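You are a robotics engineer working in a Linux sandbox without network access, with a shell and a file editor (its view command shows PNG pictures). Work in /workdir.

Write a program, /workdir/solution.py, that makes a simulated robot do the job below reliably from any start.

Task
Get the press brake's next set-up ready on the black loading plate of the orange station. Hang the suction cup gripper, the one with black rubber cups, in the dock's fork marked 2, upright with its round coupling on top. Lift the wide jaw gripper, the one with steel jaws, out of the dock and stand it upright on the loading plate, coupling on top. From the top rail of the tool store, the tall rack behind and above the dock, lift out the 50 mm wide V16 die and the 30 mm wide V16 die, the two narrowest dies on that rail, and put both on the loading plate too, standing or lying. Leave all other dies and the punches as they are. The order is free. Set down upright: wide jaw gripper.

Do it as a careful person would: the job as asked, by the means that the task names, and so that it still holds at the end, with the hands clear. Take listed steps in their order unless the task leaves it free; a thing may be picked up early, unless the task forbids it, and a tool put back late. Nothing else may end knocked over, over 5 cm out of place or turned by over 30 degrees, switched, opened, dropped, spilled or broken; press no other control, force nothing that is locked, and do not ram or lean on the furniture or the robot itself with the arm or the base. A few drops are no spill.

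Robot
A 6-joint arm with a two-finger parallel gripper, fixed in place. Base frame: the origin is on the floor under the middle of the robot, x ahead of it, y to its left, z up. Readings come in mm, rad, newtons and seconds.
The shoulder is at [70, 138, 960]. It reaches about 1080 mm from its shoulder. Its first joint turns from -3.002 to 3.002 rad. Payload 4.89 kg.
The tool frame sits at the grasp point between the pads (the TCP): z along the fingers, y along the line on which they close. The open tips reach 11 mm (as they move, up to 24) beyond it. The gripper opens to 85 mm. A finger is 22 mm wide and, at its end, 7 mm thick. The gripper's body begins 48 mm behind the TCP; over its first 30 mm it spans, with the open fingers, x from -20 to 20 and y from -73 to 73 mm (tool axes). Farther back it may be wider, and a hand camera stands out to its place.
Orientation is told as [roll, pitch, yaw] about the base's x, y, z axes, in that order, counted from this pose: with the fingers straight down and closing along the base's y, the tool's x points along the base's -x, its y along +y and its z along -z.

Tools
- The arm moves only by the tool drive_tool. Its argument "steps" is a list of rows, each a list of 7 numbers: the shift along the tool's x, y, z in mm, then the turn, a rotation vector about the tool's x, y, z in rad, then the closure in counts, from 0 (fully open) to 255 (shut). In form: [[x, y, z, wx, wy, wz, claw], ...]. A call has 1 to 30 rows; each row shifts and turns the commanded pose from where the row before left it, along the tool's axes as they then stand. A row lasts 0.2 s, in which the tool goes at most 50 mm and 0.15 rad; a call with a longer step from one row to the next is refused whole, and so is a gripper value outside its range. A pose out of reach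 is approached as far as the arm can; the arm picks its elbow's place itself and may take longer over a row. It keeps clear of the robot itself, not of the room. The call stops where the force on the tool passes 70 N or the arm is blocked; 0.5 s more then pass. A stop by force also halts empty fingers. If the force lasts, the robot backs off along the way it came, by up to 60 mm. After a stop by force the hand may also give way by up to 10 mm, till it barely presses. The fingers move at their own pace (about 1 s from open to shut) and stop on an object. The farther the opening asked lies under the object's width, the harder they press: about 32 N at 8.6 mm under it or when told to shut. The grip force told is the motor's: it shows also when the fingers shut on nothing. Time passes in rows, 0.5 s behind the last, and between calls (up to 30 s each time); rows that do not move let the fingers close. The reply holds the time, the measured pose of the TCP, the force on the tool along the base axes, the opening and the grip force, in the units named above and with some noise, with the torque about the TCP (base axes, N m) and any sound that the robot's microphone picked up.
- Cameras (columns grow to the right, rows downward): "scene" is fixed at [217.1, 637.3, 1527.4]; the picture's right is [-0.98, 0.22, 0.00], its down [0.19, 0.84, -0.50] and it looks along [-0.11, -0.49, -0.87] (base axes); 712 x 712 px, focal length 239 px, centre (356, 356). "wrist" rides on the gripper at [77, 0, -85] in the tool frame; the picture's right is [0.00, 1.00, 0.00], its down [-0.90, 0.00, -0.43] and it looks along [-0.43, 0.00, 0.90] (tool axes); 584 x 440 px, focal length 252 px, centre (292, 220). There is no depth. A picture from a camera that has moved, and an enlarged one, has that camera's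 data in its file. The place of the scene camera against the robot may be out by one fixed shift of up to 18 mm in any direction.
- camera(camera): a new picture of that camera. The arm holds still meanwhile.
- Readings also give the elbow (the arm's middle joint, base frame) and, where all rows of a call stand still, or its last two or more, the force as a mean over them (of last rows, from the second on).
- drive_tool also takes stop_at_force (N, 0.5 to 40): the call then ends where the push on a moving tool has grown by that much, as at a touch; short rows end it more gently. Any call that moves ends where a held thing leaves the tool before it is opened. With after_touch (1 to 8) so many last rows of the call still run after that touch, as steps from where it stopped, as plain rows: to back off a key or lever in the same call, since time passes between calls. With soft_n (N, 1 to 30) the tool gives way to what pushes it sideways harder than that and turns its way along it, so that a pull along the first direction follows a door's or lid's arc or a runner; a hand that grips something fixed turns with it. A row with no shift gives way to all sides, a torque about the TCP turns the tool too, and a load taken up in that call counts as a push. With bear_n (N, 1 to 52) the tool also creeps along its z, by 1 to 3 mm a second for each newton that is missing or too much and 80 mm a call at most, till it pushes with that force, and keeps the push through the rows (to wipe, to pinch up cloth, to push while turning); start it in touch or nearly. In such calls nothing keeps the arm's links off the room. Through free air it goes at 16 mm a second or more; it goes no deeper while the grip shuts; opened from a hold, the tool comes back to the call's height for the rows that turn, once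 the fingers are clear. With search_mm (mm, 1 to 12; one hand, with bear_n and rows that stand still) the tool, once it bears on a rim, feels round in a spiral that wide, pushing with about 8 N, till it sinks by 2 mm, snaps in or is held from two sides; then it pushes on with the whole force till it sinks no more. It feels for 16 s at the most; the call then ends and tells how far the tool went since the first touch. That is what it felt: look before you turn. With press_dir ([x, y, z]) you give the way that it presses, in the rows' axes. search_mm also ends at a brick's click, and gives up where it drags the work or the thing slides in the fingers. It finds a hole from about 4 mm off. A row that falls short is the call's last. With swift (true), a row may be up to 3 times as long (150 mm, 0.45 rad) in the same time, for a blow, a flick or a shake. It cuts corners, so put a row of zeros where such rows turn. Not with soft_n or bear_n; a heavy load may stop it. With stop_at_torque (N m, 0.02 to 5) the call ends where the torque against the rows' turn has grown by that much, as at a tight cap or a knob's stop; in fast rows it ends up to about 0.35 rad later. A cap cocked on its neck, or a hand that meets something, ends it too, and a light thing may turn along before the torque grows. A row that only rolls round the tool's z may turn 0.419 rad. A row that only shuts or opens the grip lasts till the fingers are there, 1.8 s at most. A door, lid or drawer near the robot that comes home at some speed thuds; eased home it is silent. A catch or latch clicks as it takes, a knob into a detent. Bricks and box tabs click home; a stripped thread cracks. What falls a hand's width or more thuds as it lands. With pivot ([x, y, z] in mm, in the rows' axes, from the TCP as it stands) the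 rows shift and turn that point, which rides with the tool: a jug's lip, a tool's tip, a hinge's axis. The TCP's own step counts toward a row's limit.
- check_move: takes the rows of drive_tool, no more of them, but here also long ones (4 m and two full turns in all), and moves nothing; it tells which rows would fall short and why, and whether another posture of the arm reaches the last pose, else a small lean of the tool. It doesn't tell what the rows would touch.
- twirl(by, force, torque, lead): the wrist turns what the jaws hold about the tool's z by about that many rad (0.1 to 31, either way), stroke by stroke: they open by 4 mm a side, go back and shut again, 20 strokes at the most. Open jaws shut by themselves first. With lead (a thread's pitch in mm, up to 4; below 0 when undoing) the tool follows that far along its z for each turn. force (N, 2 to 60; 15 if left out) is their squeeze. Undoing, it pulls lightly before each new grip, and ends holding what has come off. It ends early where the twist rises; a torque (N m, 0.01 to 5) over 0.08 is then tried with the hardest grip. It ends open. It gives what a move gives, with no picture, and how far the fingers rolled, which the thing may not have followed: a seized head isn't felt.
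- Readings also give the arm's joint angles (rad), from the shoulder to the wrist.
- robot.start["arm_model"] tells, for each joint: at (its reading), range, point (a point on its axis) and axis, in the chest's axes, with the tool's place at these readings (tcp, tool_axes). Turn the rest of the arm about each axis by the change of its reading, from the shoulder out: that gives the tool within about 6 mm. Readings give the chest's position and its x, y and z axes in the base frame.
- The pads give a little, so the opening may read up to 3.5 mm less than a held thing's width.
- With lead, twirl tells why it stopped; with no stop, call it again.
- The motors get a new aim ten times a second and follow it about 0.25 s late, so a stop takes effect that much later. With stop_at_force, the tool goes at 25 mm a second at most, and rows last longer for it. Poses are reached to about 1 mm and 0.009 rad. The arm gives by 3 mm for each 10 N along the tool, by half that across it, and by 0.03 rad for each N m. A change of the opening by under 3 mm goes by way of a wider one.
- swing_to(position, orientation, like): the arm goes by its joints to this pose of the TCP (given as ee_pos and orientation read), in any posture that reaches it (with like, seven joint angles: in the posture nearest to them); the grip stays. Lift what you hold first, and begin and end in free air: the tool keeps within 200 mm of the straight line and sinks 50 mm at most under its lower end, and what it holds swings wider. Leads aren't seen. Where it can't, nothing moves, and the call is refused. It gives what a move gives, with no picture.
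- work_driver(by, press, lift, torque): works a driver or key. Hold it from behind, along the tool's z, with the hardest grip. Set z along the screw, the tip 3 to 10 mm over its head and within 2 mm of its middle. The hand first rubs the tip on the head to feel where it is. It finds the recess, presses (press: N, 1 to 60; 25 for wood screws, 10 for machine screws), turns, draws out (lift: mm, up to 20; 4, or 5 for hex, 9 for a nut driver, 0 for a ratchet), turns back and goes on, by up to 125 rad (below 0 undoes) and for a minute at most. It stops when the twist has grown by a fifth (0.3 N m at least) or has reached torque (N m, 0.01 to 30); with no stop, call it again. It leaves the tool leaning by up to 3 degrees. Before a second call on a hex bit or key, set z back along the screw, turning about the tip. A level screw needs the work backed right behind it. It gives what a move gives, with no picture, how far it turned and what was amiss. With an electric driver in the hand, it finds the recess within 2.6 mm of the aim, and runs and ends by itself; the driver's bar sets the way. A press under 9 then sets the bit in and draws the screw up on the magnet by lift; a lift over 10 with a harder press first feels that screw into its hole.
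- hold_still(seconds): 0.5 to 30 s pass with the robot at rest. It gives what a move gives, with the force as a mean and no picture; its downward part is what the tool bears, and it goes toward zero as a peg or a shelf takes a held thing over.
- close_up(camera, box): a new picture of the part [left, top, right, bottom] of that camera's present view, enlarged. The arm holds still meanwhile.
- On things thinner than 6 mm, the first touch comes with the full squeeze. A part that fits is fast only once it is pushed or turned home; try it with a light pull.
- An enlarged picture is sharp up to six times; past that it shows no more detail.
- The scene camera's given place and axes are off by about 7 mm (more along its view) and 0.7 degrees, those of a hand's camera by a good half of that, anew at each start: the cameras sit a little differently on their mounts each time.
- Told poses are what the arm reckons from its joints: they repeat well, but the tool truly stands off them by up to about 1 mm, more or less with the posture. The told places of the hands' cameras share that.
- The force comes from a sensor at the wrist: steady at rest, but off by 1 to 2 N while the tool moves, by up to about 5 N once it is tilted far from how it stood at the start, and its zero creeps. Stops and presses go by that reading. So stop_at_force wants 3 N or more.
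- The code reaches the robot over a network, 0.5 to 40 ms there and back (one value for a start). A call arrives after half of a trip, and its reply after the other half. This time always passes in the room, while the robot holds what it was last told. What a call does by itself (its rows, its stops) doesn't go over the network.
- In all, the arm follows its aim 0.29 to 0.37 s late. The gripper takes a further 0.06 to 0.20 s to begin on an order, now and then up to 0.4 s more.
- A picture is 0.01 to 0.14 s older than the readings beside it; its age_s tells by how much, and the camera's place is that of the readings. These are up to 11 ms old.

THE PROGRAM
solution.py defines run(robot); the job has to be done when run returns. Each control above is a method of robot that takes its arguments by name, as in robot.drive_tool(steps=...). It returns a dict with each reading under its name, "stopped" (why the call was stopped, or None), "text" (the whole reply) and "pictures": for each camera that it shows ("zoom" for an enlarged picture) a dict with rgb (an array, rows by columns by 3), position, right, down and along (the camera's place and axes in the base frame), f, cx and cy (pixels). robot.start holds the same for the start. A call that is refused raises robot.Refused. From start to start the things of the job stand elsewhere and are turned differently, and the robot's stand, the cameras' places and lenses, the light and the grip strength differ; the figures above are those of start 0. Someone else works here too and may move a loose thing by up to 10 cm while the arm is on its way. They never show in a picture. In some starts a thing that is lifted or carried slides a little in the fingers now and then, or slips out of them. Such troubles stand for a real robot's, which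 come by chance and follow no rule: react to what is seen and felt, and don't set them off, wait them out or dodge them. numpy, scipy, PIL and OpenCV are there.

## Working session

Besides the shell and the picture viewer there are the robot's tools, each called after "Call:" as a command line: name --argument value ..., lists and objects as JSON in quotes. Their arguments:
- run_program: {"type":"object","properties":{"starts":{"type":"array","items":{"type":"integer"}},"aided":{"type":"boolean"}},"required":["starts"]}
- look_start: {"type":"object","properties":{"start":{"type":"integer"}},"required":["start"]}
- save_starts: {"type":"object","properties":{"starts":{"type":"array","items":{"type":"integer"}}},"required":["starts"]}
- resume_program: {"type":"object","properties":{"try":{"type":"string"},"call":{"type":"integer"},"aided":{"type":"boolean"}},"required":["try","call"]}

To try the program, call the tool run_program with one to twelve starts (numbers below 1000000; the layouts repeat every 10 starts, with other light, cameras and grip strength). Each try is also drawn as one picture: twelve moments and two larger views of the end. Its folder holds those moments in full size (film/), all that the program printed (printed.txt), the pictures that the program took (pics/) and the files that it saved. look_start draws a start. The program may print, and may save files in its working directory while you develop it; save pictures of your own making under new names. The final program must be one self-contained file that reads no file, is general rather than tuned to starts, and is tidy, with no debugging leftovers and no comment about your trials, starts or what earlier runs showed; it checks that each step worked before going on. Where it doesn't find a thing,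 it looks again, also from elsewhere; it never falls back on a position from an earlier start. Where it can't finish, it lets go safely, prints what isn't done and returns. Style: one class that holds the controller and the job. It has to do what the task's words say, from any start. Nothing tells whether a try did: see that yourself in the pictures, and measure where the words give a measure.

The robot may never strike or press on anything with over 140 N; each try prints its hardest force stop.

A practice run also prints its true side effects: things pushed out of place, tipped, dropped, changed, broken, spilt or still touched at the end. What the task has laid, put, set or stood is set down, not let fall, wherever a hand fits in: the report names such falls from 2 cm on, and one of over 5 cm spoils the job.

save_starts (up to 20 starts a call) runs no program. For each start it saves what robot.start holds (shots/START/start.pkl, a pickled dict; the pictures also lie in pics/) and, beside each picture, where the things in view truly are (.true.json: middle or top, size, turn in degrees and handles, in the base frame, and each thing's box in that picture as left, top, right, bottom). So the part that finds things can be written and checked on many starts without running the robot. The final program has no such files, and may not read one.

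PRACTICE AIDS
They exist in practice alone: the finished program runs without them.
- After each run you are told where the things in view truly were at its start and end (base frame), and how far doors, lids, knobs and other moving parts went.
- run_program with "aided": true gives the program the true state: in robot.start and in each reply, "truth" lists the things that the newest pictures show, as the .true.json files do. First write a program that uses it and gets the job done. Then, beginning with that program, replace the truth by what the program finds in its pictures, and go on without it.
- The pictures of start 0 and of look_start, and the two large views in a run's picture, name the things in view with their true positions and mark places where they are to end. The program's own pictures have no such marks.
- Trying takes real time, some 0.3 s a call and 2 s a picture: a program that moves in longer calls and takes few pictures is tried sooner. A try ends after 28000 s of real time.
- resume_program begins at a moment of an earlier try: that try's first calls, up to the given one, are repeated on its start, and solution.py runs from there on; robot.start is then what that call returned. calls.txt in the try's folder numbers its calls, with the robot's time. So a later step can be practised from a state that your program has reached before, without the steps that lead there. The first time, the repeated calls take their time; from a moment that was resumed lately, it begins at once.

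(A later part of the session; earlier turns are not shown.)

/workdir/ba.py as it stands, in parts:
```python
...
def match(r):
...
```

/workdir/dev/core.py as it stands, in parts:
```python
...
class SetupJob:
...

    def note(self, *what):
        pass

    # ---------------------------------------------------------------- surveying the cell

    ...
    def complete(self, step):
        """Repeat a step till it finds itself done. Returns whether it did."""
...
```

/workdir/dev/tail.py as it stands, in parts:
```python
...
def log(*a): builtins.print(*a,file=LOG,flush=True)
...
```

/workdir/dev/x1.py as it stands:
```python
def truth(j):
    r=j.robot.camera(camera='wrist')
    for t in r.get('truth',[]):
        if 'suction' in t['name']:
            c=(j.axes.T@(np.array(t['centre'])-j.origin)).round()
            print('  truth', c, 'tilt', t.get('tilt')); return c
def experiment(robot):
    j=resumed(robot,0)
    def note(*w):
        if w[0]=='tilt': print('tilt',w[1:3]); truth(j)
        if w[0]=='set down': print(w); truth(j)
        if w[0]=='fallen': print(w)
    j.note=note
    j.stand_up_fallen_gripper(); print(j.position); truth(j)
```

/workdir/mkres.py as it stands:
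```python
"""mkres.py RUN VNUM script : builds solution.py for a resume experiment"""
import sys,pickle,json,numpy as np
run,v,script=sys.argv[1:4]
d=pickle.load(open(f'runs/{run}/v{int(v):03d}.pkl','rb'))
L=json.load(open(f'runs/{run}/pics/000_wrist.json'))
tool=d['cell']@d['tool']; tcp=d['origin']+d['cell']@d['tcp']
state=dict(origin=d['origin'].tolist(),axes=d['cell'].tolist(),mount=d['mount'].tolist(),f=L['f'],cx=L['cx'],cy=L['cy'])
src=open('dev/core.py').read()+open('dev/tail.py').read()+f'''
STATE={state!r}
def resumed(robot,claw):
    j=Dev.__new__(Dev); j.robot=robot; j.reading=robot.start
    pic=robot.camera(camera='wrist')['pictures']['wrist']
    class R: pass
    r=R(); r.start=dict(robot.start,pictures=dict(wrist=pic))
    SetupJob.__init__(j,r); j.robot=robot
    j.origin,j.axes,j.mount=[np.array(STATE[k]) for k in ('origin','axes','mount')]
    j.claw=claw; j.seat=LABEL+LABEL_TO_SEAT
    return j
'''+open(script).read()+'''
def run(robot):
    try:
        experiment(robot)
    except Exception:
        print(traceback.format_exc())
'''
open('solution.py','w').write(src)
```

```bash
cd /workdir; python mkres.py 052_start5 10 dev/x1.py; cut -c1-180 runs/056_start3/log.txt
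```

```text
  85.5 move/view_from                             [  24.7  -36.5 1050.7] e [-0.3 -0.   0. ] F [-0.9 -0.2  0.2] T [ 0.04 -0.12  0.01] w 85.2 0.1  
  pic 1 wrist 395
  88.2 rest/set_opening/stand_up_fallen_gripper   [  24.7  -36.5 1050.7] e [-0.3 -0.   0. ] F [-0.6 -0.6  0.2] T [ 0.11 -0.11  0.  ] w 85.2 0.0  
  96.2 move/stand_up_fallen_gripper               [ 40.6  85.7 964. ] e [ 0.4 -0.4  0. ] F [-0.7  0.   0.2] T [ 0.02 -0.09 -0.01] w 85.2 0.1  
 100.0 feel/stand_up_fallen_gripper/experiment    [ 40.8  85.5 892. ] e [ 0.6 -0.7  0.8] F [-0.1  0.   0.2] T [ 0.02 -0.04 -0.01] w 85.2 0.1  
 102.3 feel/stand_up_fallen_gripper/experiment    [ 40.6  85.9 860.4] e [0. 0. 0.] F [-0.7  0.6  0. ] T [-0.09 -0.09 -0.01] w 85.2 0.1 stopped in row 9: the force on the tool chang
 103.7 rest/set_opening/stand_up_fallen_gripper   [ 40.6  85.9 860.3] e [ 0.   0.  -0.1] F [-0.7  0.3  0.3] T [-0.04 -0.11 -0.02] w 85.2 0.0  
 105.4 move/rise                                  [ 40.7  86.2 891.8] e [0.1 0.3 0.6] F [0.3 0.4 0. ] T [-0.05  0.06 -0.01] w 85.2 0.1  
 106.5 feel/stand_up_fallen_gripper/experiment    [ 48.4  79.9 891.7] e [ 0.3 -0.1  0.5] F [-1.1  0.3  0.3] T [-0.04 -0.16 -0.01] w 85.2 0.0  
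 108.5 feel/stand_up_fallen_gripper/experiment    [ 48.2  80.4 869.5] e [0. 0. 0.] F [-1.   0.6  1.1] T [ 0.05 -0.02 -0.03] w 85.2 0.9 stopped in row 7: the force on the tool chang
 109.8 rest/set_opening/stand_up_fallen_gripper   [ 48.4  80.3 869.8] e [ 0.2 -0.1  0.3] F [-0.8  0.4  0.9] T [-0.02 -0.09 -0.01] w 85.2 0.3  
 111.5 move/rise                                  [ 48.4  79.7 891.7] e [-0.  -0.6  0.5] F [-1.1  0.1 -0.7] T [-0.01 -0.15  0.  ] w 85.2 0.1  
 113.2 feel/stand_up_fallen_gripper/experiment    [ 32.7  91.7 891.7] e [ 0.4 -0.5  0.5] F [ 0.8 -0.   0. ] T [ 0.03  0.11 -0.01] w 85.2 0.0  
 116.3 feel/stand_up_fallen_gripper/experiment    [ 32.5  91.7 836.4] e [ 0.2 -0.6  0.2] F [-1.   0.6 -0.1] T [-0.09 -0.15 -0.01] w 85.2 0.0  
 118.3 rest/set_opening/grip                      [ 32.1  91.5 837.1] e [-0.2 -0.8  0.9] F [-1.1  1.9  1.2] T [ 0.11  0.02 -0.04] w 67.2 31.5  
SLIP 122.7 [ 17.  72. 913.] stopped in row 19: the held thing left the tool; the commanded pose is now the measured one
```

Call:
resume_program --try "052_start5" --call 72 --aided true

```text
start 5: the program ran to its end; ended at 165 s after 24 calls; force stops 0; side effects: none; picture: runs/062_start5/film.png
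truly, at the start (base frame, mm): suction cup gripper middle [766.0, -258.0, 867.0], turned 123.0 degrees; second gripper fork top [8.0, -549.0, 668.0], turned 135.0 degrees; wide jaw gripper middle [115.0, -655.0, 735.0], turned 135.0 degrees; black loading plate top [714.0, -276.0, 800.0], turned 135.0 degrees
truly, at the end (base frame, mm): suction cup gripper middle [676.0, -302.0, 867.0], turned 135.0 degrees; second gripper fork top [8.0, -549.0, 668.0], turned 135.0 degrees; wide jaw gripper middle [115.0, -655.0, 735.0], turned 135.0 degrees; black loading plate top [714.0, -276.0, 800.0], turned 135.0 degrees; thickness feeler arm middle [854.0, -266.0, 808.0], turned to -0.0 degrees (shut 0.0, open 40.0)
truly, parts that move: thickness feeler arm turns from 0 (shut) to 40 (open) degrees: -0 at the start, -0 to -0 on the way, -0 at the end
('fallen', np.float32(0.81152), (array([-21.01, -95.85, 834.  ]), 254))
tilt (np.float32(0.5398813), array([  3., -21.,  -1.]))
  truth [  2. -42. 873.] tilt 9
tilt (np.float32(0.60405505), array([6., 3., 0.]))
  truth [ -1. -46. 873.] tilt 8
('set down', array([ 0.94, -0.58, 12.72]))
  truth [ -7. -42. 870.] tilt 3
[  11.2   -25.91 1001.71]
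  truth [ -8. -44. 868.] tilt 0
```

```bash
cd /workdir; cat > dev/x3.py <<'E'
def experiment(robot):
    j=resumed(robot,0)
    print(j.complete(j.hang_suction_gripper))
E
python mkres.py 050_start3 11 dev/x3.py
```

```text
(no output)
```

Call:
resume_program --try "050_start3" --call 51

```text
start 3: the program ran to its end; ended at 335 s after 138 calls; force stops 0; side effects: none; picture: runs/063_start3/film.png
truly, at the start (base frame, mm): suction cup gripper middle [132.0, 542.0, 867.0], turned -132.0 degrees; second gripper fork top [372.0, -168.0, 668.0], turned -135.0 degrees; wide jaw gripper middle [479.0, -62.0, 735.0], turned -135.0 degrees
truly, at the end (base frame, mm): suction cup gripper middle [371.0, -167.0, 735.0], turned 145.0 degrees; wide jaw gripper middle [479.0, -62.0, 735.0], turned -135.0 degrees; black loading plate top [99.0, 537.0, 800.0], turned -135.0 degrees; vee-sixteen die middle [583.0, -449.0, 1415.0], turned -135.0 degrees; vee-sixteen die middle [540.0, -492.0, 1415.0], turned -135.0 degrees; vee-twenty die middle [641.0, -392.0, 892.0], turned -135.0 degrees; vee-twenty die middle [584.0, -449.0, 1151.0], turned -135.0 degrees; vee-twenty die middle [713.0, -319.0, 892.0], turned -135.0 degrees; vee-twenty die middle [639.0, -394.0, 1151.0], turned -135.0 degrees; vee-twenty die middle [541.0, -491.0, 1151.0], turned -135.0 degrees; vee-twenty die middle [520.0, -513.0, 1151.0], turned -135.0 degrees; vee-twenty die middle [502.0, -530.0, 1151.0], turned -135.0 degrees; vee-twenty die middle [711.0, -321.0, 1151.0], turned -135.0 degrees; vee-twenty die middle [486.0, -547.0, 1151.0], turned -135.0 degrees; vee-twenty die middle [443.0, -589.0, 892.0], turned -135.0 degrees; tool lift middle [314.0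, -587.0, 1129.0], slid to -0.0 (shut 0.0, open 420.0)
truly, parts that move: thickness feeler arm turns from 0 (shut) to 40 (open) degrees: -0 at the start, -0 to -0 on the way, -0 at the end; tool lift slides from 0 (shut) to 420 (open) mm: -0 at the start, -0 to -0 on the way, -0 at the end
slip at [   4. -100.  942.]
Trouble: the held thing slipped out of the fingers.
True
```

```bash
cd /workdir; grep -v "pic\|view_from\|rest/\|move/rise" runs/063_start3/log.txt | cut -c1-170 | head -70
```

```text
    coupling 0.26 [-318.5 -713.5  790. ]
    coupling 0.2 [-301.5 -706.   790. ]
    coupling 0.2 [-314. -714.  790.]
    coupling 0.38 [-18.2  -3.2 922. ]
    coupling 0.42 [  1.8  -3.2 922. ]
    coupling 0.4 [-32.6   5.6 922. ]
    fallen 0.63 (array([ 38.92,  86.11, 834.  ]), 52)
 126.6 move/stand_up_fallen_gripper               [ 38.5  86.4 963.5] e [-0.4  0.3 -0.5] F [-0.8  0.1  0.6] T [ 0.01 -0.13 -0.03] w 85.2 0.1  
 130.3 feel/stand_up_fallen_gripper/hang_suction_gripper [ 38.7  86.7 891.5] e [-0.2  0.6  0.3] F [-0.2 -0.2  0.6] T [ 0.03 -0.03  0.  ] w 85.2 0.1  
 133.0 feel/stand_up_fallen_gripper/hang_suction_gripper [ 38.3  87.1 853.1] e [0. 0. 0.] F [0.1 0.1 0.5] T [-0.02  0.02 -0.01] w 85.2 0.1 stopped in row 11: the force on
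 137.4 feel/stand_up_fallen_gripper/hang_suction_gripper [ 47.1  79.4 891.6] e [ 0.3 -0.5  0.4] F [-1.2  0.6 -0.2] T [-0.08 -0.18  0.  ] w 85.2 0.1  
 139.4 feel/stand_up_fallen_gripper/hang_suction_gripper [ 46.9  80.4 868.4] e [0. 0. 0.] F [-1.1  1.1  0. ] T [ 0.01 -0.07 -0.02] w 85.2 0.5 stopped in row 8: the force 
 144.2 feel/stand_up_fallen_gripper/hang_suction_gripper [ 31.5  90.8 891.6] e [ 0.4 -1.4  0.4] F [ 0.1 -0.5  0. ] T [ 0.08 -0.   -0.01] w 85.2 0.1  
 147.3 feel/stand_up_fallen_gripper/hang_suction_gripper [ 31.6  91.1 836.2] e [ 0.6 -1.2 -0. ] F [-0.7  0.4  0.1] T [-0.06 -0.11 -0.01] w 85.2 0.1  
 156.1 stand_up_fallen_gripper/hang_suction_gripper/complete [-11.4  36.3 936.9] e [ 0.6 -0.8  0.7] F [-0.5  0.4 -7.3] T [-0.01 -0.34  0.06] w 66.8 29.3  
    tilt 0.49 [-6. 42. -2.]
 164.9 move/level_held_gripper                    [-12.2  36.  936.8] e [-0.8 -0.4 -0.1] F [ 0.1  0.8 -8.7] T [-0.18  0.09 -0.03] w 66.8 28.5  
    tilt 0.71 [-3. -6.  0.]
 169.6 move/level_held_gripper                    [-12.7  36.2 936.3] e [-0.5  0.2 -0.5] F [-0.7  0.7 -8.2] T [-0.13 -0.05 -0.06] w 66.8 28.7  
 170.9 feel/set_down/stand_up_fallen_gripper      [-12.   36.7 924. ] e [ 0.  -0.4 -0.2] F [ 0.   0.6 -8.6] T [-0.09  0.04  0.  ] w 66.8 28.8  
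 173.0 feel/set_down/stand_up_fallen_gripper      [-12.2  37.4 921. ] e [0. 0. 0.] F [ 0.5 -0.2 -6.7] T [-0.07 -0.01  0.03] w 66.8 29.2 stopped in row 8: the force on the
 174.5 feel/set_down/stand_up_fallen_gripper      [-12.2  37.2 921.1] e [0. 0. 0.] F [ 0.5  1.2 -6. ] T [-0.16  0.04 -0.01] w 66.8 28.7 stopped in row 5: the force on the
    set down [-0.16  0.12  0.85]
 178.7 move/stand_up_fallen_gripper               [-36.1  22.6 985.2] e [-0.2  0.1 -0. ] F [ 0.5  0.8 -1.3] T [-0.06  0.03 -0.04] w 84.8 0.1  
    coupling 0.29 [-318.5 -677.5  790. ]
    coupling 0.19 [-301.5 -706.   790. ]
    coupling 0.21 [-296.5 -706.5  790. ]
    coupling 0.69 [-11.8  40.8 922. ]
 210.5 move/lift_from_plate                       [-12.2  41.4 987.3] e [-0.4  0.6  0.3] F [0.3 0.4 1. ] T [-0.04  0.05  0.  ] w 84.8 0.2  
 213.5 move/grip_coupling                         [-12.3  41.1 981.4] e [-0.5  0.3 -0.6] F [0.2 0.1 0.5] T [-0.01  0.03  0.01] w 84.8 0.1  
    coupling 0.87 [-11.8  40.3 922. ]
 215.3 move/grip_coupling                         [-12.   40.3 956.9] e [-0.2 -0.  -0.1] F [-0.2  1.3  0.3] T [-0.18 -0.02  0.  ] w 84.8 0.0  
 217.8 feel/grip_coupling/lift_from_plate         [-12.2  40.3 916.2] e [-0.4 -0.  -0. ] F [-0.3  0.3  0.8] T [-0.01 -0.03  0.01] w 84.8 0.0  
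 221.7 feel/lift_from_plate/hang_suction_gripper  [-12.1  40.5 941.2] e [ 0.5  0.1 -0.3] F [-0.1 -0.1 -8.2] T [ 0.02 -0.02  0.  ] w 67.2 31.2  
SLIP 224.0 [   4. -100.  942.] stopped in row 10: the held thing left the tool; the commanded pose is now the measured one
 229.3 feel/recover/complete                      [   2.2  -96.  1021.4] e [-1.   1.6 -0.3] F [-0.3  0.6  0. ] T [-0.07 -0.06  0.01] w 0.0 25.4  
    coupling 0.29 [-318.5 -710.   790. ]
    coupling 0.2 [-301.5 -706.   790. ]
    coupling 0.19 [-296. -707.  790.]
    coupling 0.6 [ -3.   -4.8 922. ]
 265.4 move/lift_from_plate                       [ -3.   -4.1 987.3] e [-0.   0.7  0.3] F [ 0.4 -0.4  1. ] T [ 0.06  0.05 -0.01] w 85.2 0.1  
 268.5 move/grip_coupling                         [ -3.2  -4.1 982.3] e [-0.2  0.7  0.3] F [ 0.8 -0.5  0.2] T [0.11 0.12 0.01] w 85.2 0.0  
    coupling 0.89 [ -3.   -5.3 922. ]
 270.2 move/grip_coupling                         [ -3.   -4.  957.4] e [0.  1.3 0.4] F [-0.1  0.7  0.6] T [-0.09 -0.02  0.01] w 85.2 0.1  
 272.8 feel/grip_coupling/lift_from_plate         [ -3.3  -4.1 916.7] e [-0.3  1.2  0.5] F [-0.5  0.2  1.4] T [-0.01 -0.06 -0.01] w 85.2 0.0  
 276.6 feel/lift_from_plate/hang_suction_gripper  [ -3.7  -2.5 942.8] e [-0.6  1.6  0.9] F [-0.1  0.4 -8.7] T [-0.06  0.01  0.  ] w 66.8 30.7  
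 279.3 move/put_in_fork                           [   6.2 -128.8  942.6] e [-0.8  1.2 -0.2] F [-0.4  1.1 -8.6] T [-0.14 -0.04  0.  ] w 66.8 31.0  
 288.6 move/put_in_fork                           [-308.1 -594.1  941.4] e [-2.1  2.9 -1.4] F [ 0.2  0.6 -9. ] T [-0.07  0.04 -0.01] w 66.8 31.3  
 291.6 move/put_in_fork                           [-305.8 -596.9  942.4] e [ 0.2  0.1 -0.4] F [ 0.1  0.1 -8.8] T [0.   0.01 0.01] w 66.8 31.5  
 294.3 move/put_in_fork                           [-306.4 -596.5  810.2] e [-0.4  0.5  0.2] F [ 0.8 -0.6 -8. ] T [0.11 0.11 0.01] w 66.8 31.4  
    coupling 0.71 [-305.89 -595.98  814.25]
    held offset [0.5 0.5 4. ]
 296.4 move/put_in_fork                           [-307.1 -612.   791.7] e [-0.6  0.5 -0.3] F [ 0.4  0.8 -7.9] T [-0.1   0.07  0.  ] w 66.8 31.5  
 299.9 feel/put_in_fork/hang_suction_gripper      [-307.2 -677.4  791.5] e [-0.7  1.1 -0.5] F [ 0.3 -0.1 -8.1] T [0.04 0.05 0.02] w 66.8 31.2  
 300.9 feel/set_down/put_in_fork                  [-307.  -677.8  789.6] e [-0.5  0.7 -0.4] F [-1.1  0.2 -8.2] T [-0.01 -0.12  0.  ] w 66.8 30.9  
 303.2 feel/set_down/put_in_fork                  [-307.  -677.4  785.4] e [0. 0. 0.] F [-0.4  0.7 -7.8] T [-0.06 -0.05  0.  ] w 66.8 30.8 stopped in row 9: the force on 
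 304.6 feel/set_down/put_in_fork                  [-307.1 -677.7  784.9] e [0. 0. 0.] F [ 0.7  0.1 -6.3] T [-0.01  0.13  0.01] w 66.8 31.0 stopped in row 4: the force on 
    set down [-0.6   0.85 -1.05]
 309.9 move/shift_in_fork                         [-306.6 -678.7  890.2] e [-0.6 -0.7  0.2] F [ 0.1 -0.1 -0.9] T [ 0.05  0.02 -0.01] w 76.0 0.1  
 313.7 move/grip_coupling                         [-306.7 -678.4  850.1] e [-0.7 -0.4  0.1] F [-0.2  0.4  0.9] T [-0.03 -0.03  0.  ] w 77.2 0.1  
    coupling 0.83 [-308.  -677.5  790. ]
 315.4 move/grip_coupling                         [-308.9 -677.7  824.9] e [-0.9 -0.2 -0.1] F [0.7 0.7 1.3] T [-0.06  0.11  0.02] w 77.2 0.1  
 317.4 feel/grip_coupling/shift_in_fork           [-308.7 -677.9  796.2] e [-0.7 -0.4 -0. ] F [-0.1  0.3  0.7] T [-0.04 -0.01  0.  ] w 77.2 0.0  
 320.4 feel/shift_in_fork/hang_suction_gripper    [-308.6 -677.4  798.7] e [-0.6  0.1 -2.5] F [ 0.1  1.  -8.3] T [-0.12  0.05 -0.01] w 66.8 31.5  
 322.7 feel/shift_in_fork/hang_suction_gripper    [-306.6 -691.9  801.2] e [-0.6  0.1 -0. ] F [-0.4  0.7 -8.3] T [-0.08 -0.04 -0.02] w 66.8 31.0  
 323.6 feel/set_down/shift_in_fork                [-306.6 -691.9  800.7] e [-0.6  0.1  0.5] F [ 0.1  1.2 -7.7] T [-0.15  0.05 -0.01] w 66.8 31.7  
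 325.9 feel/set_down/shift_in_fork                [-306.3 -691.6  796.4] e [0. 0. 0.] F [-0.1  0.6 -8.2] T [-0.06  0.01  0.01] w 66.8 31.7 stopped in row 8: the force on 
 327.0 feel/set_down/shift_in_fork                [-306.3 -691.6  796.4] e [0. 0. 0.] F [-0.4  0.1 -8.2] T [ 0.04 -0.03  0.  ] w 66.8 31.3 stopped in row 3: the force on 
    set down [-0.32  0.42  0.15]
    coupling 0.89 [-306.  -691.5  790. ]
```

```bash
cd /workdir; for f in runs/0*_start*/log.txt; do grep -H -B2 "^SLIP" $f | grep -v "^--" | cut -c6-175 | sed 's/log.txt//; s/ e \[[^]]*\]//; s/ T \[[^]]*\]//' ; done | cut -c1-150 | tail -75; grep -h Trouble runs/0*_start*/printed.txt | sort | uniq -c
```

```text
045_start52/- 457.1 feel/straighten_die/experiment             [ 60.  -34.6 825.5] F [-0.1  0.2  0.6] w 42.1 0.1  
045_start52/- 458.8 rest/set_opening/grip                      [ 60.2 -34.8 825.9] F [0.8 0.1 0.7] w 29.9 32.9  
045_start52/:SLIP 462.0 [ 61. -35. 887.] None
046_start69/-  83.8 move/held_coupling                         [-306.1 -596.9  870.3] F [-0.1 -0.5 -8. ] w 32.8 34.8  
046_start69/-  85.1 rest/recover/complete                      [-306.1 -596.9  870.2] F [-0.  -0.7 -8.2] w 32.8 34.9  
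046_start69/:SLIP 115.0 [  -7. -308.  964.] stopped in row 30: the held thing left the tool; the commanded pose is now the measured one
051_start5/-  34.2 feel/grip_coupling/lift_from_plate         [ 26.   49.2 916.6] F [-0.5 -0.3  0.1] w 85.3 0.1  
051_start5/-  35.9 rest/set_opening/grip                      [ 26.1  49.4 916.8] F [ 0.1 -0.4  2.1] w 67.2 28.9  
051_start5/:SLIP 39.4 [ 25.  50. 977.] stopped in row 13: the held thing left the tool; the commanded pose is now the measured one
052_start6/-  43.1 feel/grip_coupling/lift_from_plate         [ -7.8  54.5 916.3] F [ 0.5 -0.6  0.6] w 85.0 0.0  
052_start6/-  44.9 rest/set_opening/grip                      [ -8.7  55.2 917. ] F [-2.5  1.8  2.9] w 66.3 43.4  
052_start6/:SLIP 48.8 [ -8.  54. 972.] stopped in row 12: the held thing left the tool; the commanded pose is now the measured one
052_start6/-  67.6 feel/grip_coupling/lift_from_plate         [ -7.   54.9 916.6] F [-0.3 -0.4 -0.4] w 84.6 0.0  
052_start6/-  69.5 rest/set_opening/grip                      [ -7.   55.  916.9] F [-0.1 -0.1 -0.2] w 65.9 43.9  
052_start6/:SLIP 72.5 [ -8.  54. 967.] stopped in row 12: the held thing left the tool; the commanded pose is now the measured one
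056_start3/- 116.3 feel/stand_up_fallen_gripper/experiment    [ 32.5  91.7 836.4] F [-1.   0.6 -0.1] w 85.2 0.0  
056_start3/- 118.3 rest/set_opening/grip                      [ 32.1  91.5 837.1] F [-1.1  1.9  1.2] w 67.2 31.5  
056_start3/:SLIP 122.7 [ 17.  72. 913.] stopped in row 19: the held thing left the tool; the commanded pose is now the measured one
063_start3/- 219.7 rest/set_opening/grip                      [-12.6  40.4 916.5] F [-0.6 -0.4  0.7] w 67.2 31.0  
063_start3/- 221.7 feel/lift_from_plate/hang_suction_gripper  [-12.1  40.5 941.2] F [-0.1 -0.1 -8.2] w 67.2 31.2  
063_start3/:SLIP 224.0 [   4. -100.  942.] stopped in row 10: the held thing left the tool; the commanded pose is now the measured one
      3 Trouble: a move was stopped (out of reach).
      5 Trouble: no gripper was found standing on the plate.
      3 Trouble: the die is out of reach.
      2 Trouble: the dies were not found on the top rail.
      1 Trouble: the gripper in the hand was not seen.
      1 Trouble: the held gripper met something on its way down.
      3 Trouble: the held thing slipped out of the fingers.
      3 Trouble: there is no way to get at the dies.
```

```bash
cd /workdir; grep -H "slip at" runs/0*_start*/printed.txt | cut -c6-90; cat > t.py <<'E'
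import glob,re,numpy as np
# opening changes while holding
for f in sorted(glob.glob('runs/0[34]*_start*/log.txt')):
    w0=None
    for l in open(f):
        m=re.match(r'\s*([\d.]+) (\S+)\s+\[(.*?)\].* w ([\d.]+) ([\d.]+)',l)
        if not m: continue
        t,who,p,w,g=m.groups(); w=float(w); g=float(g)
        if who=='rest/set_opening/grip': w0=w; t0=float(t)
        elif 'set_opening' in who: w0=None
        elif w0 and abs(w-w0)>3:
            print(f[5:-8],who,p,w0,'->',w,'after',round(float(t)-t0,1)); w0=w
E
python t.py
```

```text
045_start52/printed.txt:slip at [ 61. -35. 887.]
046_start69/printed.txt:slip at [  -7. -308.  964.]
051_start5/printed.txt:slip at [ 25.  50. 977.]
052_start6/printed.txt:slip at [ -8.  54. 972.]
052_start6/printed.txt:slip at [ -8.  54. 967.]
056_start3/printed.txt:slip at [ 17.  72. 913.]
063_start3/printed.txt:slip at [   4. -100.  942.]
041_start56 rest/recover/complete   11.2 -107.7  940.6 67.6 -> 0.0 after 5.9
041_start59 rest/recover/complete    6.7 -130.2  939.7 67.3 -> 0.0 after 5.5
045_start52 rest/recover/experiment  60.3 -35.1 885.8 29.9 -> 0.0 after 4.2
046_start69 feel/lift_from_plate/hang_suction_gripper   7.2  76.1 944.7 67.6 -> 34.0 after 2.6
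```

```bash
cd /workdir; cp dev/core.py dev/core_v5.py; cat > build.py <<'E'
import re
s=open('dev/core.py').read()
s=s.replace('''    def note(self, *what):
        pass

''','')
s=re.sub(r'(?m)^ *self\.note\(.*\n','',s)
assert 'note' not in s
open('solution.py','w').write(s)
E
python build.py; python -m pyflakes solution.py 2>&1 | head; wc solution.py; awk 'length>135 {print FILENAME": "FNR": "length}' solution.py; sed -n 280,312p solution.py; sed -n 395,470p solution.py
```

```text
python3.13: No module named pyflakes
 1038  6603 55864 solution.py
solution.py: 451: 139
        position = target - tool @ (self.lens_position + distance * self.lens_axes[:, 2])
        if not self.reaches(position, tool):
            return False
        self.move(position, tool, sweep=True)
        return True

    def camera_pose(self, view):
        """A picture's place and axes in the cell."""
        mount = self.mount if view["camera"] == "wrist" else np.zeros(6)
        position = view["position"] + view["axes"] @ mount[3:]
        return self.axes.T @ (position - self.origin), self.axes.T @ view["axes"] @ self.turn(mount[:3], 1.0)

    def project(self, view, points):
        position, axes = self.camera_pose(view)
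        seen = (np.asarray(points, float) - position) @ axes
        return view["f"] * seen[..., :2] / np.maximum(seen[..., 2:], 1e-3) + [view["cx"], view["cy"]]

    def on_level(self, view, pixels, height):
        """Where the rays through these pixels meet a level plane."""
        position, axes = self.camera_pose(view)
        flat = (pixels - [view["cx"], view["cy"]]) / view["f"]
        rays = flat @ axes[:, :2].T + axes[:, 2]
        return position + rays * (height - position[2]) / np.minimum(rays[..., 2:], -1e-3)

    def flatten(self, view, middle, half, pitch, axes=(X, Y)):
        """The picture as it lies on a plane of the cell, and each of its pixels' place there."""
        across, down = (np.arange(-int(h / pitch), int(h / pitch) + 1) * pitch for h in np.broadcast_to(half, 2))
        places = middle + across[None, :, None] * axes[0] + down[:, None, None] * axes[1]
        pixels = np.clip(self.project(view, places) - 0.5, -1e4, 1e4).astype(np.float32)
        image = cv2.remap(view["rgb"], pixels[..., 0], pixels[..., 1], cv2.INTER_LINEAR, borderMode=cv2.BORDER_REPLICATE)
        return image.astype(np.float32), places

    @staticmethod
        return False

    def find_label(self, view):
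        """Where the picture shows the digit 2 on the dock, or None."""
        pitch = 0.25
        image, places = self.flatten(view, LABEL, 50, pitch)
        digit = np.zeros((177, 145), np.uint8)
        strokes = np.round(DIGIT_TWO / pitch + [72, 88]).astype(np.int32)
        cv2.polylines(digit, [strokes], False, 255, int(5.6 / pitch), cv2.LINE_AA)
        _, score, _, corner = cv2.minMaxLoc(cv2.matchTemplate(image.min(2), digit.astype(np.float32), cv2.TM_CCOEFF_NORMED))
        return places[corner[1] + 88, corner[0] + 72] if score > 0.75 else None

    def circle_score(self, view, middle, half, radius, pitch, axes):
        """For each place on a plane: how much of a circle round it runs along edges."""
        margin = int(radius / pitch) + 3
        image, places = self.flatten(view, middle, np.asarray(half) + (margin + 1e-6) * pitch, pitch, axes)
        gx, gy, slope = self.gradient(np.log(image.mean(2) + 12))
        weight = np.minimum(slope / 0.03, 1) / slope ** 2
        distance, bearing = self.polar(radius, pitch)
        ring = np.exp(-((distance - radius) / pitch) ** 2 / 2)
        ring /= ring.sum()
        score = (cv2.filter2D((gx * gx - gy * gy) * weight, -1, ring * np.cos(2 * bearing))
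                 + cv2.filter2D(2 * gx * gy * weight, -1, ring * np.sin(2 * bearing)))
        return score[margin:-margin, margin:-margin], places[margin:-margin, margin:-margin]

    def match_coupling(self, view, middle, half, rises, pitch, axes):
        """The score and the place of the best coupling near middle, at one of these rises along the third axis."""
        best, place = 0.0, None
        for rise in rises:
            boss, _ = self.circle_score(view, middle + (rise + BOSS_HEIGHT) * axes[2], half, BOSS_RADIUS, pitch, axes)
            flange, places = self.circle_score(view, middle + rise * axes[2], half, FLANGE_RADIUS, pitch, axes)
            score = (flange + boss) / 2
            if score.max() > best:
                best, place = score.max(), places[np.unravel_index(score.argmax(), score.shape)]
        return best, place

    def find_coupling(self, view, middle, half, rises=(0.0,), pitch=0.5):
        """The place of an upright gripper's coupling near middle, or None."""
        score, place = self.match_coupling(view, middle, half, rises, pitch, (X, Y, Z))
        return place if score > 0.48 else None

    def find_fallen_gripper(self, view):
        """The flange's middle and the heading (degrees) of the suction cup gripper if it lies on the plate, or None."""
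        pitch, margin = 1.25, 48
        level = PLATE_MIDDLE + (FLANGE_WIDTH + BLOCK_SIDE) / 2 * Z
        image, places = self.flatten(view, level, PLATE_HALF - 15 + margin * pitch, pitch)
        gx, gy, slope = self.gradient(np.log(image.min(2) + 25))
        weight = 1 / np.maximum(slope, 0.08)
        distance, bearing = self.polar(margin * pitch, pitch)
        best, found = 0.0, None
        for heading in range(0, 360, 2):
            axis = self.turn(Z, np.radians(heading)) @ X
            along, across = distance * np.cos(bearing - np.radians(heading)), distance * np.abs(np.sin(bearing - np.radians(heading)))
            rim = (np.abs(along - MIDDLE_TO_FLANGE) < FLANGE_THICKNESS / 2 - 1) & (across < 20)
            block = (np.abs(along + MIDDLE_TO_BLOCK) < BLOCK_THICKNESS / 2) & (across < BLOCK_SIDE / 2)
            kx, ky, outline = self.gradient(rim | block)
            score = (cv2.filter2D(gx * weight, -1, kx) + cv2.filter2D(gy * weight, -1, ky))[margin:-margin, margin:-margin] / outline.sum()
            if score.max() > best:
                middle = places[margin:, margin:][np.unravel_index(score.argmax(), score.shape)] - BLOCK_SIDE / 2 * Z
                best, found = score.max(), (middle + MIDDLE_TO_FLANGE * axis, heading)
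        return found if best > 0.55 else None

    def find_dies(self, view):
        """The left and right x of each die on the top rail, by its bright face."""
        middle = np.array([np.mean(DIE_SECTION), DIE_FACE_Y, DIE_TOP_Z])
        bands = []
        for drop in (22, 90):
            image, places = self.flatten(view, middle - drop * Z, (np.ptp(DIE_SECTION) / 2, 8), 0.25, (X, Z))
            profile = np.median(image.mean(2), axis=0)
            lit = profile > np.maximum(0.5 * ndimage.maximum_filter1d(profile, 41), 0.25 * profile.max())
            spans = [places[0, run[0], 0] for run in ndimage.find_objects(ndimage.label(lit)[0])]
            bands.append(np.array([(span[0], span[-1]) for span in spans if len(span) > 30]).reshape(-1, 2))
        dies = [(upper + lower) / 2 + [-DIE_BEVEL, DIE_BEVEL] for upper in bands[0] for lower in bands[1]
                if abs(upper[0] - lower[0]) < 2.5 and (abs(upper[1] - lower[1]) < 2.5 or min(np.ptp(upper), np.ptp(lower)) > 60)]
        return dies
```

```bash
cd /workdir; sed -n 572,790p solution.py
```

```text
            raise RuntimeError("the fork marked 2 is taken")
        for self.dock_lean in (0.0, -6.0, 6.0, -12.0, 12.0):
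            if all(self.reaches(self.seat - 10 * Y + rise * Z, self.tool_down(180, self.dock_lean)) for rise in (0, 100, 260)):
                return
        raise RuntimeError("the fork marked 2 is out of reach")

    # ---------------------------------------------------------------- the grippers

    def search_standing(self):
        """The coupling of a gripper that stands on the plate, or None."""
        level = PLATE_MIDDLE + FLANGE_HEIGHT * Z
        return self.search(level, (160, 160, 0), ((240, -10), (300, -10), (200, -5)),
                           lambda view: self.find_coupling(view, level, 140, pitch=0.8))

    def search_fallen(self):
        """The flange and the heading of the suction cup gripper if it lies on the plate, or None."""
        return self.search(PLATE_MIDDLE + 60 * Z, (170, 170, 0), ((270, -5), (200, -5), (320, -5)), self.find_fallen_gripper)

    def search_hanging(self, middle, half):
        """The coupling of a gripper that hangs in the dock near middle, or None."""
        return self.search(middle, (half + 45, 75, 0), ((160, -10), (110, -5), (180, -25)),
                           lambda view: self.find_coupling(view, middle, (half, 35)))

    def over_coupling(self, place, depth):
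        """The TCP's position at which the shut fingertips are this deep under a flange's upper face."""
        return place + (self.tip_reach(FLANGE_WIDTH) + abs(self.tool[2, 0]) * FINGER_WIDTH / 2 - depth) * Z

    def grip_coupling(self, place, depth, opening):
        """Look at a coupling from just above it, and grip its flange. Returns its place, or None."""
        self.set_opening(opening)
        for _ in range(3):
            self.move(place + 60 * Z)
            seen = self.find_coupling(self.look_at(place, (50, 50, 0)), place, 15)
            if seen is None:
                return None
            place, moved = seen, np.linalg.norm(seen - place)
            if moved < 6:
                break
        self.move(place + 35 * Z)
        goal = self.over_coupling(place, depth)
        self.feel(goal, 6)
        if self.position[2] < goal[2] + 3 and self.grip(FLANGE_WIDTH):
            return place
        self.set_opening(opening)
        self.rise(place[2] + 60)
        return None

    def held_coupling(self):
        """The held flange's offset from the TCP, as the wrist camera shows it."""
        rises = np.arange(-32.0, -14.0) if self.holding_boss else np.arange(-18.0, 14.0)
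        for _ in range(2):
            view = self.look_at(self.position + rises.mean() * Z, (45, 45, 12))
            place = self.find_coupling(view, self.position, 15, rises)
            if place is not None:
                return place - self.position
            self.move(self.position + 30 * Z)
        raise RuntimeError("the gripper in the hand was not seen")

    def level_held_gripper(self):
        """Turn the hand till the held gripper hangs upright, going by the tilt of its coupling in a wrist picture."""
        view, position, tool = self.look_at(self.position, (50, 50, 20)), self.position, self.tool

        def score(turn):
            return self.match_coupling(view, position, 12, np.arange(-6.0, 16.0, 2.0), 0.7, turn)[0]

        best = np.eye(3)
        for axis, span, step in ((1, 42, 6), (0, 15, 3), (1, 12, 3)):
            best = max((self.turn(tool[:, axis], angle) @ best for angle in np.radians(np.arange(-span, span + 1, step))), key=score)
        if score(best) < 0.4:
            raise RuntimeError("the gripper in the hand was not seen")
        self.move(position, best @ tool, step=10)

    def set_down(self, position):
        """Lower the held gripper till it touches twice at one height, which is expected with the TCP at this position."""
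        height = self.position[2] if self.feel(position + 4 * Z, 5) else np.inf
        for _ in range(4):
            if not self.feel(position - 8 * Z, 5, step=1.0):
                raise RuntimeError("the held gripper found no support")
            height, sunk = self.position[2], height - self.position[2]
            if sunk < 1.5:
                break
        if height > position[2] + 18:
            raise RuntimeError("the held gripper met something on its way down")

    def lift_from_plate(self, heading, lean, height):
        """Grip the gripper that stands on the plate and lift it by this height. Returns whether one stood there."""
        for _ in range(3):
            place = self.search_standing()
            if place is None:
                return False
            self.move(place + 65 * Z, self.tool_down(heading, lean), sweep=True)
            if self.grip_coupling(place, DEEP_GRIP, 85) is not None:
                beside_feeler = (place - FEELER_END > -30).all()
                self.feel(self.position + max(height, 60 * beside_feeler) * Z, 35)
                if self.holding_boss:
                    raise RuntimeError("the gripper slid in the fingers")
                return True
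        raise RuntimeError("the gripper on the plate could not be gripped")

    def stand_up_fallen_gripper(self):
        """Lift the fallen suction cup gripper by its flange: it swings down between the fingers, and the hand turns it the rest."""
        found = self.search_fallen()
        if found is None:
            raise RuntimeError("the suction cup gripper was not found")
        flange, heading = found
        axis = self.turn(Z, np.radians(heading)) @ X
        tools = sorted((self.tool_down(heading), self.tool_down(heading + 180)), key=lambda tool: -tool[0, 0])
        tool = tools[0] if self.reaches(flange, tools[0]) else tools[1]
        self.set_opening(85)
        self.move(flange + 130 * Z, tool, sweep=True)
        for aside in (0, 10, -10):
            grasp = flange + aside * tool[:, 1] + (self.tip_reach(FLANGE_WIDTH) - 14) * Z
            self.feel(grasp + 55 * Z, 6)
            if not self.feel(grasp, 6) and self.grip(FLANGE_WIDTH):
                break
            self.set_opening(85)
            self.rise(grasp[2] + 55)
        else:
            raise RuntimeError("the fallen gripper could not be gripped")
        shift = np.clip(flange - 70 * axis, [-30, -60, 0], [30, 60, np.inf]) - flange
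        lift = FLANGE_HEIGHT - (FLANGE_WIDTH + FLANGE_THICKNESS) / 2 + 18
        arc = [(grasp + shift * (1 - np.cos(angle)) + lift * np.sin(angle) * Z, self.turn(np.cross(Z, axis), angle ** 2 / 10) @ tool)
               for angle in np.linspace(0, np.pi / 2, 30)]
        if self.follow([self.to_base(*pose) for pose in arc], stop_at_force=25):
            raise RuntimeError("the fallen gripper could not be lifted")
        for _ in range(2):
            self.level_held_gripper()
        self.set_down(arc[-1][0] - 16 * Z)
        self.set_opening(85)
        self.move(self.position - 70 * self.tool[:, 2], step=15)

    def shift_in_fork(self, place, goal):
        """Move a hanging gripper along its fork, holding the flange by its rim above the prongs."""
        self.move(place + 100 * Z, self.tool_down(180, self.dock_lean), sweep=True)
        place = self.grip_coupling(place, RIM_GRIP, 77)
        if place is None:
            raise RuntimeError("the hanging gripper could not be gripped")
        self.feel(self.over_coupling(place, RIM_GRIP) + 5 * Z, 35, step=2)
        self.feel(self.over_coupling(goal, RIM_GRIP) + 5 * Z, 10, step=2)
        self.set_down(self.over_coupling(goal, RIM_GRIP))
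        self.set_opening(77)
        self.rise(goal[2] + 60)

    def put_in_fork(self):
        """Bring the held gripper low over the plate to fork 2, and hang it as far in as the fingers allow."""
        front, parked = self.seat + 95 * Y, self.seat + FINGER_ROOM * Y
        height = self.position[2]
        self.move([*PLATE_GATE[:2], height])
        if self.holding_boss:
            raise RuntimeError("the gripper slid in the fingers")
        self.move([*front[:2], height], self.tool_down(180, self.dock_lean), sweep=True)
        for _ in range(3):
            self.move(front + 20 * Z)
            offset = self.held_coupling()
            entry = front - 15 * Y + 6 * Z - offset
            self.move(entry)
            self.feel(parked + 6 * Z - offset, 8)
            if self.position[1] + offset[1] < parked[1] + 4:
                self.set_down(parked - offset)
                self.set_opening(76)
                self.rise(parked[2] + 60)
                return parked
            self.feel(entry, 20)
        raise RuntimeError("the suction cup gripper did not go into the fork")

    def hang_suction_gripper(self):
        """Returns whether the suction cup gripper hangs in fork 2; if it does not, works on that."""
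        place = self.search_hanging(self.seat, 15)
        if place is not None and np.linalg.norm(place - self.seat) < 5:
            return True
        if place is None:
            if not self.lift_from_plate(240, self.dock_lean, 25):
                self.stand_up_fallen_gripper()
                return False
            place = self.put_in_fork()
        self.shift_in_fork(place, self.seat)
        return False

    def take_from_dock(self):
        """Draw the wide jaw gripper out of its fork and bring it to the plate's open side."""
        for fork in (1, 3, 4):
            place = self.search_hanging(self.seat + (2 - fork) * FORK_PITCH * X, 50)
            if place is not None:
                break
        else:
            raise RuntimeError("the wide jaw gripper was not found in the dock")
        parked = np.array([place[0], self.seat[1] + FINGER_ROOM, place[2]])
        self.shift_in_fork(place, parked)
        place = self.grip_coupling(parked, DEEP_GRIP, 76)
        if place is None:
            raise RuntimeError("the wide jaw gripper could not be gripped")
        lifted = self.over_coupling(place, DEEP_GRIP) + 5 * Z
        self.feel(lifted, 35, step=2)
        if self.holding_boss:
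            raise RuntimeError("the gripper slid in the fingers")
        if self.feel(lifted + 80 * Y, 10):
            raise RuntimeError("the wide jaw gripper did not come out of its fork")
        self.move(self.position + 40 * Y + 60 * Z)
        self.rise(PLATE_GATE[2] + 55)
        self.move(PLATE_GATE + 55 * Z, self.tool_down(270, self.dock_lean), sweep=True)

    def stand_wide_jaw_gripper(self):
        """Returns whether the wide jaw gripper stands on the loading area; if it does not, works on that."""
        place = self.search_standing()
        if place is not None and (np.abs(place[:2]) < LOADING_AREA_HALF - 20).all():
            return True
        if place is None:
            self.take_from_dock()
        elif not self.lift_from_plate(270, 0, 60):
            raise RuntimeError("the wide jaw gripper no longer stands on the plate")
        height = 80 if self.holding_boss else 50
        self.rise(GRIPPER_SPOT[2] + height)
        self.move(GRIPPER_SPOT + height * Z)
        offset = self.held_coupling()
        self.move(GRIPPER_SPOT + 35 * Z - offset)
        self.set_down(GRIPPER_SPOT - offset)
        self.set_opening(85)
        self.move(self.position + 70 * Z, step=15)
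        return False
```

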